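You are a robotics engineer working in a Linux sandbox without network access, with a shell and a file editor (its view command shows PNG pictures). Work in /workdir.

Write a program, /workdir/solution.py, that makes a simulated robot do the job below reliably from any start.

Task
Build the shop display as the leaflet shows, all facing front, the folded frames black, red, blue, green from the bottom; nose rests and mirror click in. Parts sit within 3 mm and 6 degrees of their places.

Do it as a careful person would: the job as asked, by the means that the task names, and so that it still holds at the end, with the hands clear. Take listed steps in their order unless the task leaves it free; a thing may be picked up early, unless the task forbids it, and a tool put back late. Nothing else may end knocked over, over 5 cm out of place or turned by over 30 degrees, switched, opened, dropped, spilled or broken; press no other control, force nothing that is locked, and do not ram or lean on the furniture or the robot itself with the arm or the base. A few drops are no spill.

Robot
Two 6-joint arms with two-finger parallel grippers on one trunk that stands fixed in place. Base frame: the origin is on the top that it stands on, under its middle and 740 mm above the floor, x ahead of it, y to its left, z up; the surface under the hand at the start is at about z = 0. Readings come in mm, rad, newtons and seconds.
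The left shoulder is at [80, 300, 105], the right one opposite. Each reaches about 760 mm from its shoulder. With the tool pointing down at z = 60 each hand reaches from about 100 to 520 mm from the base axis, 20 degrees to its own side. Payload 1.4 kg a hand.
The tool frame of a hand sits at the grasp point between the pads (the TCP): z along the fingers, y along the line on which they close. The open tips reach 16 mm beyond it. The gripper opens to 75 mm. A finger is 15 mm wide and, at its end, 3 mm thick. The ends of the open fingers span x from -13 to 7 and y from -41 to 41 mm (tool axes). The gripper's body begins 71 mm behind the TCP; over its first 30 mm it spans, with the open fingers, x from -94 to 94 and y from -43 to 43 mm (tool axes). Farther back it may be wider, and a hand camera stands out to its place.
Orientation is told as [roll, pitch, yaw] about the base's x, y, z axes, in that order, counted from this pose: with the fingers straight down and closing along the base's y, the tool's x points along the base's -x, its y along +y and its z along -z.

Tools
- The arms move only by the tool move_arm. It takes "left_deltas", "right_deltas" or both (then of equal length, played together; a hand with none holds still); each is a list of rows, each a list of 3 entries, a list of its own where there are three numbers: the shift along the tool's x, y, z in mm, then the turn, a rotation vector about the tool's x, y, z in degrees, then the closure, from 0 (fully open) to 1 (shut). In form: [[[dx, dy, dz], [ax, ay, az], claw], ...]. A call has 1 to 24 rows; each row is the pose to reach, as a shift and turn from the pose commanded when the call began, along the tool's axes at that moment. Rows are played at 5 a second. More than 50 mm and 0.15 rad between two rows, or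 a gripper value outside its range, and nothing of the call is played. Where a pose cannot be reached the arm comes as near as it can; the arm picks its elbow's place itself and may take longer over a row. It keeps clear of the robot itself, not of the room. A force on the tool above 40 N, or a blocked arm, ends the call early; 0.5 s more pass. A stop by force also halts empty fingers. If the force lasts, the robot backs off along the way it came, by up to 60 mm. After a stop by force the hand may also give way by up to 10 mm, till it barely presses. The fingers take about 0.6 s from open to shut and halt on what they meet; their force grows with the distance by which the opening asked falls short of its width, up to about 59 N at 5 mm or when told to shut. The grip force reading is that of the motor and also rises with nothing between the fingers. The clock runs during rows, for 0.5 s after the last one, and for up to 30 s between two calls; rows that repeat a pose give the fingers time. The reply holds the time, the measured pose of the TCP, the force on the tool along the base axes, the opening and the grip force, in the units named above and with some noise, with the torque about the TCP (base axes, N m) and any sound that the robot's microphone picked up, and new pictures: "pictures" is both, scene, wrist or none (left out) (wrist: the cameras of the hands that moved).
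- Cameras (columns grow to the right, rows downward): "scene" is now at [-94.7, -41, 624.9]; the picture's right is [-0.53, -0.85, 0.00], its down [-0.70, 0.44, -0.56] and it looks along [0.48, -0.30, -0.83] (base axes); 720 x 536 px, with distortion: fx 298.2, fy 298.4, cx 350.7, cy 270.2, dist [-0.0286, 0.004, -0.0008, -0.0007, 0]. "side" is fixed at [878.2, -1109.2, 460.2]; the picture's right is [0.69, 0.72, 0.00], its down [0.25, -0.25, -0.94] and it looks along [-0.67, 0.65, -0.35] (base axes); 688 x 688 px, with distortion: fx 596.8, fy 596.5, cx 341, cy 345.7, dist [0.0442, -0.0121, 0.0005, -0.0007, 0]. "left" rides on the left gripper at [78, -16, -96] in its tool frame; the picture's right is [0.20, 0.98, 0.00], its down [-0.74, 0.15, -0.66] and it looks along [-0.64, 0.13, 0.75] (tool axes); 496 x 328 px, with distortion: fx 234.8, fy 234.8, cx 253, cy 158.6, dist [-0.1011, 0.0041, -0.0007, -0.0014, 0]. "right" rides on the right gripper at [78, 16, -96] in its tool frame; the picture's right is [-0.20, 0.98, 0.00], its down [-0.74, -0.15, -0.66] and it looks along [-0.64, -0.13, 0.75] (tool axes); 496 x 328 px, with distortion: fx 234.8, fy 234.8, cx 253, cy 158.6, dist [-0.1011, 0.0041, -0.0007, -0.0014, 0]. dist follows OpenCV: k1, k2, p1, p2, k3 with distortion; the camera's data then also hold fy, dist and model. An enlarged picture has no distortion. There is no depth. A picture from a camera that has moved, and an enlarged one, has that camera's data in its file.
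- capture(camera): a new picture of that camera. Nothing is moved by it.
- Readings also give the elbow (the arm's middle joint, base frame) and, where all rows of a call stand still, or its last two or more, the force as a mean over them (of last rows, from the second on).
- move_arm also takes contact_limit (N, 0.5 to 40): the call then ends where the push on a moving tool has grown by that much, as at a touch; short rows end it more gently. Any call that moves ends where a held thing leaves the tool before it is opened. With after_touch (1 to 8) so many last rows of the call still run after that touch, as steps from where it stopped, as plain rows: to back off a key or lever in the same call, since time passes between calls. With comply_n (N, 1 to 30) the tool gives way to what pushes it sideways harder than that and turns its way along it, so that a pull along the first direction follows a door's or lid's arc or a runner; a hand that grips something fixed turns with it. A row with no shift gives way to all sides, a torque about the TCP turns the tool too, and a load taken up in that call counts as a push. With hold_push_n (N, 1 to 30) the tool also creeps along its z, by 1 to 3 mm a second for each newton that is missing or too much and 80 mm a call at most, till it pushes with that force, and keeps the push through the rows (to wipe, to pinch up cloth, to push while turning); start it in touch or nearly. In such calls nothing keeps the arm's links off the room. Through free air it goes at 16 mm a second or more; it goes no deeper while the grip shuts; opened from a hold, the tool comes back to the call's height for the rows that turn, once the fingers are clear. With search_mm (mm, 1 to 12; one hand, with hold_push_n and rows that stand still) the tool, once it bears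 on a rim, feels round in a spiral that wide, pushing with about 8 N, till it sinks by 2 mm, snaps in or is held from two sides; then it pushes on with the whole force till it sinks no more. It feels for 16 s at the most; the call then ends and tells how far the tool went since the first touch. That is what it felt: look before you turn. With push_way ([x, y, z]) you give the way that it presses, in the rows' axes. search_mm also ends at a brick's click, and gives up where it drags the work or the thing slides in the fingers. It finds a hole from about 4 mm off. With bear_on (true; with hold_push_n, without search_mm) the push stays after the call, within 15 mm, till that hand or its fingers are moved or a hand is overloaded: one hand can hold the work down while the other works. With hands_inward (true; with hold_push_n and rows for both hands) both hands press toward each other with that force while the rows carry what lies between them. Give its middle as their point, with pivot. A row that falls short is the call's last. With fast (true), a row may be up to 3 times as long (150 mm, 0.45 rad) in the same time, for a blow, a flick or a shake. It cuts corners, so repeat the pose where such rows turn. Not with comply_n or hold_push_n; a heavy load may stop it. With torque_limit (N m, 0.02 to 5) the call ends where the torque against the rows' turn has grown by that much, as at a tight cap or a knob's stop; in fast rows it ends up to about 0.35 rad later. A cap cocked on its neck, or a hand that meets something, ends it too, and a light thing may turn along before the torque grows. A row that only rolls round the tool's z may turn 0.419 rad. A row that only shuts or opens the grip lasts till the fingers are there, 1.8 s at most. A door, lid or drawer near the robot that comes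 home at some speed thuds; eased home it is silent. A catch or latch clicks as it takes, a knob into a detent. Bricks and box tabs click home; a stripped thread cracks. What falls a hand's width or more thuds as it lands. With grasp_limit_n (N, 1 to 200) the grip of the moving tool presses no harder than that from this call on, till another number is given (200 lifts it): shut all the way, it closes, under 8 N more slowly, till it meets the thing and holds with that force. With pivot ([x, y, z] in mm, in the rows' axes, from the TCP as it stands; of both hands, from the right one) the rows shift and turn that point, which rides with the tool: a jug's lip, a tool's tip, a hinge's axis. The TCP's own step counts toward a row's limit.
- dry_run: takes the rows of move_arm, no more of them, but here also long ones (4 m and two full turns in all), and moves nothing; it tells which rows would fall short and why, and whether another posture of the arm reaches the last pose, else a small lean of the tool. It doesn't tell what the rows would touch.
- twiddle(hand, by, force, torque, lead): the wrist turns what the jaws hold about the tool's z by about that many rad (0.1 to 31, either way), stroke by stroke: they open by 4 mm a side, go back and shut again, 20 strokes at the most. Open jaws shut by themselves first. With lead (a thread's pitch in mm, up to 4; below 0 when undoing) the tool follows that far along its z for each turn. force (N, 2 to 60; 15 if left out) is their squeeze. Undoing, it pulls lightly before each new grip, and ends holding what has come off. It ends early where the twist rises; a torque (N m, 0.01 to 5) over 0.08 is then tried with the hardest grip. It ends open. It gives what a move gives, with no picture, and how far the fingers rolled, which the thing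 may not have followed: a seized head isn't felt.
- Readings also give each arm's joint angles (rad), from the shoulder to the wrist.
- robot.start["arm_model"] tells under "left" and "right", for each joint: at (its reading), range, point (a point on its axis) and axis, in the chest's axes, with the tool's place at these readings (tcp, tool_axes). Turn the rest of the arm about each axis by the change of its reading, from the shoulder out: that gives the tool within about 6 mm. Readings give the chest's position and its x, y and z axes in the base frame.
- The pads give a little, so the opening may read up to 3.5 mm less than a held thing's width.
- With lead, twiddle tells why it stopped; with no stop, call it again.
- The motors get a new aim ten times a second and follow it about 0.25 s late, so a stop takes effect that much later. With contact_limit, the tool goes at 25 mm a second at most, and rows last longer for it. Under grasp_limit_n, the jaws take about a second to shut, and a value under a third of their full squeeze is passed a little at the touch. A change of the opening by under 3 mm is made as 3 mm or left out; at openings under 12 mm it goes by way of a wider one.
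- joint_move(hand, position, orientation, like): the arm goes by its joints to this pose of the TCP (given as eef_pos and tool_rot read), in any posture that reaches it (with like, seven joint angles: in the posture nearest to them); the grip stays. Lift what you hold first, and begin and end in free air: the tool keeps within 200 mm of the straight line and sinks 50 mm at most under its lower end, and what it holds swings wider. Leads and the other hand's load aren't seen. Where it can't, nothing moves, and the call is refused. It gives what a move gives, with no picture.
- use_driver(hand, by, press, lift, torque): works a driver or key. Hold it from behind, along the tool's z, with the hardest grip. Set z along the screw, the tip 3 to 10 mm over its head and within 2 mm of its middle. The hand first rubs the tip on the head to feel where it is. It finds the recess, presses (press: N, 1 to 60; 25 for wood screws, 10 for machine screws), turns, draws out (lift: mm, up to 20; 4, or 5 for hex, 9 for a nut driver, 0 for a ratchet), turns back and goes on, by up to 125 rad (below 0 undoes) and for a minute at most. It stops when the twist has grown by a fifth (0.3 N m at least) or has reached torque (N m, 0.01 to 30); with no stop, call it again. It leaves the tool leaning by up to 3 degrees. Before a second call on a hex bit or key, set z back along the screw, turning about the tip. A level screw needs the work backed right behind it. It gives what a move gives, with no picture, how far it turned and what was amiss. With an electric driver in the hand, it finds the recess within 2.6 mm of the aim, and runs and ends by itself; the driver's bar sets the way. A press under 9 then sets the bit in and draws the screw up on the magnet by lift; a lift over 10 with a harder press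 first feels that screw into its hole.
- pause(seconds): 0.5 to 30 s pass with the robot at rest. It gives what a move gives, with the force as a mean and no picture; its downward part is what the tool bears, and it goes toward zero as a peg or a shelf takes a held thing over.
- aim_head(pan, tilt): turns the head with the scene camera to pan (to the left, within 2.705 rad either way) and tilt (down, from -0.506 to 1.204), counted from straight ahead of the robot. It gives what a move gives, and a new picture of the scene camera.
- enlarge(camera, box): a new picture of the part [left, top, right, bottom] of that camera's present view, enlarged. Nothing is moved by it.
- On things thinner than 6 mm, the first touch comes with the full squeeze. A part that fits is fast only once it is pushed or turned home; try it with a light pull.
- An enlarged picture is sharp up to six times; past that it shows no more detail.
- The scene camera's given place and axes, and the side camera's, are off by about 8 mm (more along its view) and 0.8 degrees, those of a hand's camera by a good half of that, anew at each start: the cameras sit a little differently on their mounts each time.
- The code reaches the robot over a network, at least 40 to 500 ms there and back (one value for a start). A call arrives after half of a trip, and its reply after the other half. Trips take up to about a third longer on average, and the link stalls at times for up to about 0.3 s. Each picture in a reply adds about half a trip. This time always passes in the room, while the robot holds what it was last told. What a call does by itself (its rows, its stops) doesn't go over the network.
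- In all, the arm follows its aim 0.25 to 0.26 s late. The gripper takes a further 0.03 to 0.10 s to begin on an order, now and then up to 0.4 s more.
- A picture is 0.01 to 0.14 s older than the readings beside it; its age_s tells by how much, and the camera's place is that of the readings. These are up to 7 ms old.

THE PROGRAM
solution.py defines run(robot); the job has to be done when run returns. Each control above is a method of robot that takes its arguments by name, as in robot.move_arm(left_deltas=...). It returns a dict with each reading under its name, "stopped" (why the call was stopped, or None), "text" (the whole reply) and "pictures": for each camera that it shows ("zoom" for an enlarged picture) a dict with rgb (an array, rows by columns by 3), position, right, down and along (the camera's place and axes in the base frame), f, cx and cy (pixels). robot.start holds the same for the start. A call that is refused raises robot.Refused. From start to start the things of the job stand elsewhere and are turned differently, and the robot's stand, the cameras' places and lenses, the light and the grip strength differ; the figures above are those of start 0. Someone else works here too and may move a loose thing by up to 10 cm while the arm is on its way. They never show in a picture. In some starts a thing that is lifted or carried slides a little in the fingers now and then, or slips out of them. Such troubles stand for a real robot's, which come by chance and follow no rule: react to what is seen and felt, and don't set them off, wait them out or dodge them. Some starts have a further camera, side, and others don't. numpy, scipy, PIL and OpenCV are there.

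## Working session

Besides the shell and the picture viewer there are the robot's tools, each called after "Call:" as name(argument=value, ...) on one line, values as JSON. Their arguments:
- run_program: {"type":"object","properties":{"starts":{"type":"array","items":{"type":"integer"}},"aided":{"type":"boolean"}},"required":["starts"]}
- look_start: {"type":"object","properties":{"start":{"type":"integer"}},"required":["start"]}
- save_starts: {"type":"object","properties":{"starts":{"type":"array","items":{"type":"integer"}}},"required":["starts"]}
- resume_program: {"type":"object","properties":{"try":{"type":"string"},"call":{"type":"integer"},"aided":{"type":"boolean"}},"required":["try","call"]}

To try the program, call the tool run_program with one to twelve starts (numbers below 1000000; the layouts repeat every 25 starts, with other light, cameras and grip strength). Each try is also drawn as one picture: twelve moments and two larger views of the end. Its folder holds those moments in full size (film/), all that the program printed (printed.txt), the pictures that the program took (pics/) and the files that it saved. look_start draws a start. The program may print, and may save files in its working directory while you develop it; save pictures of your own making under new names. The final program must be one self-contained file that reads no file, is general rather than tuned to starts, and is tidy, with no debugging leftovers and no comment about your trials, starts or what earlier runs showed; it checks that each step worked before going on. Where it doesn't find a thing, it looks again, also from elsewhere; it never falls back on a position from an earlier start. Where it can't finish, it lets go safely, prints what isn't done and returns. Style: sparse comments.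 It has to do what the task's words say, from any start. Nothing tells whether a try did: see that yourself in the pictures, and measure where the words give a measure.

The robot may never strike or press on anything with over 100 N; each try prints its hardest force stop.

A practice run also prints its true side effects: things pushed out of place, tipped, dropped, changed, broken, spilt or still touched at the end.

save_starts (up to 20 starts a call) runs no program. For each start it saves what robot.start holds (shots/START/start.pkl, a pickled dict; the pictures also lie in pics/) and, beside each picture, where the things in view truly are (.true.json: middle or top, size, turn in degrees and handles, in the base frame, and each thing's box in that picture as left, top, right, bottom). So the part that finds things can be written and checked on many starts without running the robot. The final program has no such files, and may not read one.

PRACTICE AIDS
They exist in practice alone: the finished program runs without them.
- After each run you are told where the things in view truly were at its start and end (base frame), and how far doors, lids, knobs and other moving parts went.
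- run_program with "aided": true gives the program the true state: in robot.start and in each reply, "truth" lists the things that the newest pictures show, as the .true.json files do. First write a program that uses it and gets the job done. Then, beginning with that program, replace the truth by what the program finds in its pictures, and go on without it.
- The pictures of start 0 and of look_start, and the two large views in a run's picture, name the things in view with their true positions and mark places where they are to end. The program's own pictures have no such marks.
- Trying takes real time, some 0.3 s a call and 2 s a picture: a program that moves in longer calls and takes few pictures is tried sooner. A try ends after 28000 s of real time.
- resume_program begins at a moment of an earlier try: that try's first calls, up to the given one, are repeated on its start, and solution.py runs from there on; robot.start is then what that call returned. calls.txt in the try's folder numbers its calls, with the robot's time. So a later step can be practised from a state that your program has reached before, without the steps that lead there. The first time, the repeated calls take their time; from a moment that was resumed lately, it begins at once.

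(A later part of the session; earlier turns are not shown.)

```bash
cd /workdir && python exp/sum.py 042 2>&1 | cut -c1-220 | head -80; grep -c caught runs/042_*/say.txt
```

```text
## 042_start187
 [0 expectstri] [0 calibrate] [18 panel0]hs [53 panel1]hDDDDDDs [114 shelf0]hs [160 shelf1]hs [197 shelf2]hs [236 shelf3]hs [276 rest0]hppppS [319 rest1]hpppS
[363 rest2]hpppS [408 rest3]hpppS [451 expectblac] [451 plate0] {485 found 1 black [ 229.02 -716.95 0.01] 7.30}  {486 found 1 red [ 428.2 -665.68 -0.01] 6.13}  {487 found 1 blue [ 180.86 -709.37 0.01] -8.59}  {501 found 
[548 stage0] [548 stage1] Rhs [587 stage2] [587 stage3] [587 header0]hhs [665 mirror0]hppppS [711 frame0]hs [760 frame1]hs [801 frame2]hs [842 frame3]hs
[895 review]True 0.37 0.39True 0.65 0.30True 0.79 0.33True 1.02 0.61True 0.94 0.90
## 042_start188
 [0 expectstri] [0 calibrate] [18 panel0]hs [61 panel1]hs [100 shelf0]hs [137 shelf1]hs [173 shelf2]hs [215 shelf3]hs [250 rest0]hpppS [294 rest1]hhpppppS
[360 rest2]hppS [406 rest3]hppS [451 expectblac] [451 plate0] {485 found 1 black [ 303.57 -689.1 0.01] -9.44}  {488 found 1 red [ 426.15 -728.07 -0.01] 8.38}  {489 found 1 blue [ 204.57 -709.96 -0. ] -14.49}  {490 found 
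[535 stage0] [535 stage1] Rhs [575 stage2] [575 stage3] Rhs [617 header0]hhhs [714 mirror0]hpppS [757 frame0]hs [802 frame1]hs [846 frame2]hs [887 frame3]hhhhh? !990 the green is not where it should be! ? !1087 could not
## 042_start189
 [0 expectstri] [0 calibrate] [18 panel0]hs [57 panel1]hDDDDDDs [118 shelf0]hs [157 shelf1]hs [191 shelf2]hs [225 shelf3]? !234 the shelf is not where it should be!  {256 found 1 shelf [265.31 -27.07 -5.89] 4.96} hs
[298 rest0]hppppS [345 rest1]hpppS [386 rest2]hpppS [429 rest3]hpppps {479 tamp} pppp [500 expectblac] [500 plate0] {535 found 1 black [ 262.31 -689.78 0.01] -0.48}  {536 found 1 red [ 442.34 -658.17 -0.01] 2.16}  {537 f
[583 stage0] [583 stage1] Rhs [626 stage2] [626 stage3] [626 header0]hhs [705 mirror0]hpppS [744 frame0]hs [800 frame1]hs [841 frame2]hs [884 frame3]hs
[928 review]True 0.65 0.45True 0.73 0.17True 0.75 0.18True 1.01 0.58True 1.10 0.13
## 042_start190
 [0 expectstri] [0 calibrate] [18 panel0]hs [61 panel1]hDDDDDDs [123 shelf0]? !133 the shelf is not where it should be!  {150 found 1 shelf [452.4 -94.04 -0.31] -2.10} hs
[191 shelf1]hs [231 shelf2]hs [271 shelf3]hs [306 rest0]hppppS [354 rest1]hppppS [396 rest2]hppppS [447 rest3]hppppS [489 expectblac] [489 plate0] {524 found 1 black [ 275.08 -693.27 0.01] 4.33}  {526 found 1 red [ 413.1
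[579 stage0] [579 stage1] [579 stage2] [579 stage3] [579 header0]hhs [660 mirror0]hppppS [701 frame0]hs [749 frame1]hs [795 frame2]hs [838 frame3]hs [881 review]True 0.84 0.43True 0.75 0.29True 0.43 0.45True 0.88 0.42Tru
## 042_start191
 [0 expectstri] [0 calibrate] [18 panel0]hhs [73 panel1]hhDDDDDDs [144 shelf0]hs [183 shelf1]hs [223 shelf2]hs [261 shelf3]hs [301 rest0]hppS [352 rest1]hppppS
[401 rest2]hppppS [447 rest3]hppppps {499 tamp} ppppppp [528 expectblac] [528 plate0] {564 found 1 black [ 297.28 -694.84 -0. ] 3.04}  {566 found 1 red [ 442.47 -725.77 -0.02] -1.84}  {567 found 1 blue [ 214.19 -700.57 0
[615 stage0] [615 stage1] Rh? !659 the red is not where it should be!  {677 found 1 red [ 214.81 -129.84 -0.95] 90.15}  [682 stage2] [682 stage3] Rhs [723 header0]hhhs
[822 mirror0]hpppS [857 frame0]hs [911 frame1]hs [954 frame2]hs [1005 frame3]hs [1053 review]True 0.35 0.40True 0.52 0.44True 0.49 0.19True 1.00 0.57True 0.91 0.34
## 042_start192
 [0 expectstri] [0 calibrate] [18 panel0]hs [73 panel1]hDDDDDs [132 shelf0]hs [173 shelf1]hhs [219 shelf2]hs [253 shelf3] !273 the right arm was stopped: stopped in row 9 (right hand): the held thi!  {282 found 0 shelf [
[321 rest0]hppppS [366 rest1]hpppppS [414 rest2]hppS [468 rest3]hhpppps {543 tamp} ppp [561 expectblac] [561 plate0] {601 found 1 red [ 434.92 -661.44 -0.01] 8.90}  {602 found 1 blue [ 243.28 -682.53 -0. ] 12.87}  {603 f
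[667 stage0] [667 stage1] [667 stage2] [667 stage3] Rhs [705 header0]hhs [775 mirror0]hppppS [836 frame0]hs [884 frame1] {929 caught 4.50}  {942 caught 7.50}  {953 caught 10.50} h !998 the right arm was stopped: stopped 
[1051 frame2]hs [1102 frame3]hhs [1165 review]True 0.32 0.45True 0.37 0.17True 0.83 0.50True 1.16 0.70True 0.43 0.36
## 042_start193
 [0 expectstri] [0 calibrate] [18 panel0]hs [58 panel1]hDDDDs [115 shelf0]hs [153 shelf1]hs [193 shelf2]hs [229 shelf3]hs [263 rest0]hppS [306 rest1]hpppppS
[353 rest2]hppppps {408 tamp} ppppppp {431 tamp} pppp [452 rest3]hpppps {500 tamp} pppp [521 expectblac] [521 plate0] {558 found 1 black [ 322.52 -702.23 0.01] 8.32}  {559 found 1 red [ 449.66 -712.4 -0. ] 3.20}  {560 fo
[608 stage0] [608 stage1] Rhs [648 stage2] [648 stage3] Rhs [691 header0]hhs !776 the header does not sit well! hhs [838 mirror0]hpppS [881 frame0]hs [930 frame1]hs
[973 frame2]hs [1016 frame3]hs [1061 review]True 0.80 1.84True 0.51 0.29True 0.76 0.40True 1.04 0.88True 0.66 0.47
## 042_start194
 [0 expectstri] [0 calibrate] [18 panel0]hs [68 panel1]hDDDDDDs [130 shelf0]hs [170 shelf1]hs [206 shelf2]hs [245 shelf3]hs [284 rest0]hppS [330 rest1]hppS
[377 rest2]hppS [420 rest3]hppS [465 expectblac] [465 plate0] {500 found 1 black [ 258.35 -686.21 0. ] -1.54}  {501 found 1 red [ 431.82 -720.54 -0.03] -8.88}  {502 found 1 blue [ 206.26 -725.69 0.01] 17.83}  {508 found 
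[557 stage0] [557 stage1] Rhs [597 stage2] [597 stage3] [597 header0]hhs [668 mirror0]hpppS [705 frame0]hhs [768 frame1]hs [815 frame2]hs [854 frame3]hs
[901 review]True 0.90 0.38True 0.99 0.21True 0.88 0.24True 1.49 0.34True 1.06 0.70
## 042_start195
 [0 expectstri] [0 calibrate] [18 panel0]hs [54 panel1]hs [94 shelf0]hs [135 shelf1]? !149 the shelf is not where it should be!  {166 found 1 shelf [414.65 -68.18 -1.19] -6.56} hs
[204 shelf2]hs [248 shelf3]hs [285 rest0]hpppppS [332 rest1]hpppppS [385 rest2]hpppS [429 rest3]hppS [472 expectblac] [472 plate0] {506 found 1 black [ 309.3 -672.51 0. ] -5.34}  {507 found 1 red [ 402.46 -738.39 -0.03] 
[572 stage0] [572 stage1] [572 stage2] [572 stage3] [572 header0]hhs [677 mirror0]hppppS [731 frame0]hs [783 frame1]hs [827 frame2]hs [871 frame3] {920 caught 4.50} hhhhhhhhh !1024 the green does not go in! ?hs[0.7,-0.2,
## 042_start196
 [0 expectstri] [0 calibrate] [18 panel0]hs [57 panel1]hDDDDDs [117 shelf0]hs [155 shelf1]hs [193 shelf2]hs [232 shelf3]hs [272 rest0]hpppS [320 rest1]hpppS
[359 rest2]hpppS [402 rest3]hpppS [446 expectblac] [446 plate0] {481 found 1 black [ 287.32 -713.41 -0. ] 1.37}  {483 found 1 red [ 425.13 -732.19 -0.01] 9.59}  {484 found 1 blue [ 178.64 -700.11 -0. ] 25.82}  {485 found
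[530 stage0] [530 stage1] Rhs [570 stage2] [570 stage3] [570 header0]hhs [657 mirror0]hpppS [694 frame0]hs [746 frame1]hs [791 frame2]hhs [844 frame3]hs
[896 review]True 0.50 0.45True 0.55 0.20True 0.86 0.23True 0.70 0.66True 0.88 0.24
## 042_start197
 [0 expectstri] [0 calibrate] [18 panel0]hs [60 panel1]hhs [110 shelf0]hs [151 shelf1]? !159 the shelf is not where it should be!  {178 found 1 shelf [210.05 -89.37 0.09] 8.43} hs
[223 shelf2] Rhshs [300 shelf3]hs [336 rest0]hppS [376 rest1]hppppS [420 rest2]hpppps {472 tamp} ppp [490 rest3]hppps {538 tamp} ppp [557 expectblac] [557 plate0] {586 found 1 black [ 315.19 -681.42 0.01] 7.91}  {592 fou
[638 stage0] [638 stage1] Rhs [674 stage2] [674 stage3] Rhs [716 header0]hhs[0.7,-0.6,-0.3|-0.5,-2.6,-0.2],1.00, [795 mirror0]hppppS [834 frame0]hs [878 frame1]hs
[920 frame2]hs [959 frame3]hhs [1009 review]True 1.17 2.53True 0.34 0.27True 0.83 0.43True 1.00 0.86True 0.75 0.84
## 042_start198
 [0 expectstri] [0 calibrate] [18 panel0]hs [60 panel1]hDDDDDDDs [127 shelf0]hs [173 shelf1]hs [211 shelf2]hs [250 shelf3]hs [283 rest0]hppS [326 rest1]hpppS
[366 rest2]hppppS [418 rest3]hppppS [469 expectblac] [469 plate0] {503 found 1 black [ 302.57 -725.93 -0. ] -17.07}  {504 found 1 red [ 449.08 -701.31 -0. ] -11.98}  {506 found 1 blue [ 214.17 -669.35 0.01] 9.76}  {507 f
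[550 stage0] [550 stage1] Rh? !599 the red is not where it should be!  {617 found 1 red [ 217.38 -129.92 0.06] 90.04}  [622 stage2] [622 stage3] Rhs [662 header0]hhs
[748 mirror0]hppppS [790 frame0]hs [840 frame1]hhs [888 frame2]hhhs [948 frame3]hs [987 review]True 0.22 0.42True 0.47 0.34True 1.10 0.22True 1.19 0.59True 0.84 0.32
runs/042_start187/say.txt:0
runs/042_start188/say.txt:0
runs/042_start189/say.txt:0
runs/042_start190/say.txt:0
runs/042_start191/say.txt:0
runs/042_start192/say.txt:3
runs/042_start193/say.txt:0
runs/042_start194/say.txt:0
runs/042_start195/say.txt:1
runs/042_start196/say.txt:0
runs/042_start197/say.txt:0
runs/042_start198/say.txt:0
```

```bash
cd /workdir/exp && cat lk.py; python lk.py 042_start188 927 948 978 986 && cp ../tmp/m.png ../tmp/m188.png; python lk.py 042_start195 901 909 918 930 && cp ../tmp/m.png ../tmp/m195.png; sed -n 1,140p ../src/c_parts.py
```

```text
import cv2,numpy as np,sys,glob
d=glob.glob(f'/workdir/runs/{sys.argv[1]}*')[0]
ims=[cv2.imread(f'{d}/look_{int(n):04d}.jpg') for n in sys.argv[2:]]
w=max(i.shape[1] for i in ims)
cv2.imwrite('/workdir/tmp/m.png',np.vstack([cv2.copyMakeBorder(i,0,0,0,w-i.shape[1],0) for i in ims]))


# ---------------------------------------------------------------- the parts (mm; x to the front, z up)

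MIDDLE = -15.0
PANEL_Y = 83.0
RUN, RISE = 58.0, 30.0
SLAB = 5.5
REST_HOLES = (-75, -10, 55, 120)
FRAME_COLOURS = ('black', 'red', 'blue', 'green')


def around(c, size):
    return c - size / 2, c + size / 2


def peg(x, length, width, z0, z1, paint, chamfer=1.5):
    """Upright peg from z0 to its chamfered end at z1."""
    span, neck = around(x, length) + around(0, width), z1 - math.copysign(chamfer, z1 - z0)
    return [block(*span, z0, neck, paint), block(*span, neck, z1, paint, 0, chamfer)]


def plinth_shape():
    holes = [around(x, 30.8) + around(MIDDLE + y, 8.8) for x in (-85, 75) for y in (-PANEL_Y, PANEL_Y)]
    holes += [around(132, 4.8) + around(MIDDLE, 90.8), around(-90, 8.6) + around(100, 8.6)]
    floor = block(-145, 145, -120, 120, -20, -12, Paint((40, 28, 22), WALNUT.side))
    return Shape(pierced(-145, 145, -120, 120, -12, 0, holes, WALNUT) + [floor], [block(-145, 145, -120, 120, -20, 0, WALNUT)])


def shelf_shape():
    holes = [around(2, 16.8) + around(y, 8.8) for y in (-PANEL_Y, PANEL_Y)] + [around(12, 6.6) + around(0, 8.6)]
    lips = [block(-22, -19, -96, 96, SLAB, 10.4, WHITE), block(19.2, 22, -96, 96, SLAB, 10.4, BRASS)]
    return Shape(pierced(-22, 22, -96, 96, 0, SLAB, holes, WHITE) + lips, [block(-22, 22, -96, 96, 0, SLAB, WHITE)] + lips)


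def panel_shape():
    solids = [block(-127, -105, -4, 4, 0, 139, BEECH)]
    for k in range(4):
        top = 16 + k * RISE
        solids += [block(69 - k * RUN, 127 - k * RUN, -4, 4, 0, top, BEECH)] + peg(107.1 - k * RUN, 16, 8, top, top + 10.2, BEECH, 1.4)
    for s in (-1, 1):
        outline = [(-116 + s * x, z) for x, z in ((11, 139), (2.4, 139), (2.4, 160), (3.5, 161), (11, 161))]
        solids.append(prism(outline, 1, -4, 4, BEECH))
    return Shape(solids + peg(-73.5, 30, 8, 0, -12, BEECH) + peg(86.5, 30, 8, 0, -12, BEECH))


def rest_shape():
    half = [(10.5, 0), (9.5, 9), (5.6, 14.9), (2, 18)]
    return Shape([prism(half + [(-y, z) for y, z in half[::-1]], 0, -5.5, 5.5, BRASS)] + peg(0, 6, 8, 0, -5, BRASS, 1))


MIRROR_DISC = pose([-9.35, 0, 159.2], ry(-15))


def mirror_shape():
    c, n = MIRROR_DISC[:3, 3], MIRROR_DISC[:3, 0]
    bright, shaded = Paint(BRASS.top, BRASS.top, creases=False), Paint((100, 68, 40), (100, 68, 40))
    stand = [rod([0, 0, 0.8], [0, 0, 4.5], 8.75, shaded, 16), rod([0, 0, 4.5], [0, 0, 4.9], 8.95, bright, 40),
             rod([0, 0, 0], [0, 0, 128], 3.8, BRASS)]
    disc = [rod(c - 3.65 * n, c + 3.65 * n, (21, 34.8), BRASS, 24, (0, 0, 1)), rod(c, c + 3.8 * n, (19, 32.8), UNKNOWN, 12, (0, 0, 1))]
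    return Shape(stand + disc + peg(0, 8, 8, 0, -10, shaded))


def board_shape(width, height):
    y = width / 2
    return Shape([block(-2, 2, -y, y, 0, height, WHITE), block(1, 2.05, 2 - y, y - 2, 2, height - 2, UNKNOWN)])


def holder_shape(length, width, holes):
    span = around(0, length) + around(0, width)
    floor = block(*span, 0, 3, Paint((70, 70, 66), WHITE.side))
    holes = [around(x, along) + around(0, across) for x, along, across in holes]
    return Shape(pierced(*span, 3, 13.3, holes, WHITE) + [floor], [block(*span, 0, 13.3, WHITE)])


def frame_shape(half_width, half_height, squareness, bridge, top, side):
    """Folded spectacles; the origin lies under the bridge."""
    paint = Paint(top, side, creases=False)
    t = (np.arange(16) + 0.5) * math.pi / 8
    y, z = (np.sign(v) * np.abs(v) ** (2 / squareness) for v in (np.cos(t), np.sin(t)))
    y, z = 34.6 + half_width * y, 1.95 + half_height * (1 + z)
    inner, outer = 35.6 - half_width, 32.6 + half_width
    solids = tube([(0, -inner, bridge - 2), (1, -3, bridge), (1, 3, bridge), (0, inner, bridge - 2)], (1.95, 2.3), paint)
    for s, fold in ((1, 8), (-1, 0)):
        hinge, along = np.array([-9.65, s * 66.1, 31.7]), rz(fold) @ [0, -s, 0] * [-1, 1, 1]
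        solids += tube(np.c_[-y ** 2 / 910, s * y, z], (1.95, 2.3), paint, closed=True)
        solids += tube([(-4, s * outer, 31.7), (-5, s * 66.5, 31.7), hinge], (2, 2.2), paint, (0, 0, 1))
        solids += tube([hinge + d * along - [0, 0, drop] for d, drop in ((0, 0), (82, 0), (98, 7.2), (121, 29.6))], (2.6, 1.7), paint)
    halves = [(3.3, 13), (-2, 69), (-12, 69), (-19, 13)], [(3.3, -13), (-23, -13), (-28.5, -55), (-12, -69), (-2, -69)]
    return Shape(solids, [prism(half, 2, 0, 2 * half_height + 4, paint) for half in halves] + [block(-23, 3.3, -13, 13, 19, 36, paint)])


SHAPES = {
    'plinth': plinth_shape(), 'shelf': shelf_shape(), 'panel': panel_shape(), 'rest': rest_shape(), 'mirror': mirror_shape(),
    'header': board_shape(200, 70), 'plate': board_shape(90, 36),
    'rack': Shape([block(*around(0, 239), *around(0, 88.6), 0, 15.3, WHITE)]),
    'strip': holder_shape(316, 44, [(-140, 8.6, 8.6)] + [(x, 6.6, 8.6) for x in REST_HOLES]),
    'header holder': holder_shape(28, 220, [(0, 4.8, 200.8)]), 'plate holder': holder_shape(28, 120, [(0, 4.8, 90.8)]),
    'black': frame_shape(25.7, 19.1, 3.9, 30.4, (55, 48, 45), (25, 22, 20)),
    'red': frame_shape(26.1, 17.5, 2.75, 28, (185, 35, 28), (100, 20, 15)),
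    'blue': frame_shape(24.7, 21, 2.1, 33, (50, 62, 150), (20, 25, 85)),
    'green': frame_shape(25.7, 19.1, 3.9, 30.4, (45, 112, 55), (18, 55, 28)),
}

KITS = {
    'plinth': [('plinth', 0, 0, 20)],
    'rack': [('rack', 0, 0, 0), ('panel', -2, 28, 16), ('panel', -2, -28, 16)],
    'strip': [('strip', 0, 0, 0), ('mirror', -140, 0, 13.3)] + [('rest', x, 0, 13.3) for x in REST_HOLES],
    'header': [('header holder', 0, 0, 0), ('header', 0, 0, 3)],
    'plate': [('plate holder', 0, 0, 0), ('plate', 0, 0, 3)],
}


# ---------------------------------------------------------------- the robot's own body

def finger_shape(s):
    """In the tool's axes, with the pad at y = 0."""
    cuts = ((16, -5.2, 6, 0.15, 3), (0.5, -17.6, 7, 0, 4.95), (-14.6, -30.8, 8.3, 0.85, 6.7), (-50, -63, 9.2, 2.75, 20.8))
    rings = [[(back, s * a, z), (front, s * a, z), (front, s * b, z), (back, s * b, z)] for z, back, front, a, b in cuts]
    root = block(-100, 9.3, *sorted((s * 2, s * 25)), -66, -50, UNKNOWN)
    heel = prism([(-50, -32), (-100, -47), (-100, -50), (-50, -50)], 1, *sorted((s * 2, s * 12)), UNKNOWN)
    return Shape([Solid(a, b, FINGER) for a, b in zip(rings, rings[1:])] + [root, heel])


def hand_shape(s):
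    return Shape([block(-98, 11, -43, 43, -82, -64, UNKNOWN), block(-98, -70, -15, 15, -106, -82, UNKNOWN),
                  rod([-44, 0, -82], [-44, 0, -190], 30, UNKNOWN, 8), rod([-20, 0, -122], [80, s * 16, -118], 5, UNKNOWN, 4),
                  rod([80, s * 16.4, -100], [96, s * 19.6, -119], 13, UNKNOWN, 4, (0, 1, 0))])


def link_shapes(base):
    """Shapes that ride on the first four joints, as they lie with the arm at REFERENCE."""
    def limb(*rods):
        return Shape([rod(base + p, base + q, r, UNKNOWN, 8) for p, q, r in rods])
    return [limb(([0, 0, 0], [0, 0, 70], 40), ([20, -45, 105], [20, 45, 105], 42)),
            limb(([20, 0, 105], [20, 0, 369], 34), ([20, -42, 369], [20, 42, 369], 40)),
            limb(([20, 0, 369], [50, 0, 440], 40), ([30, 0, 429], [265, 0, 429], 33)),
            limb(([265, -42, 429], [265, 42, 429], 40), ([339, 0, 460], [339, 0, 535], 38), ([265, 0, 440], [339, 0, 490], 30))]
```

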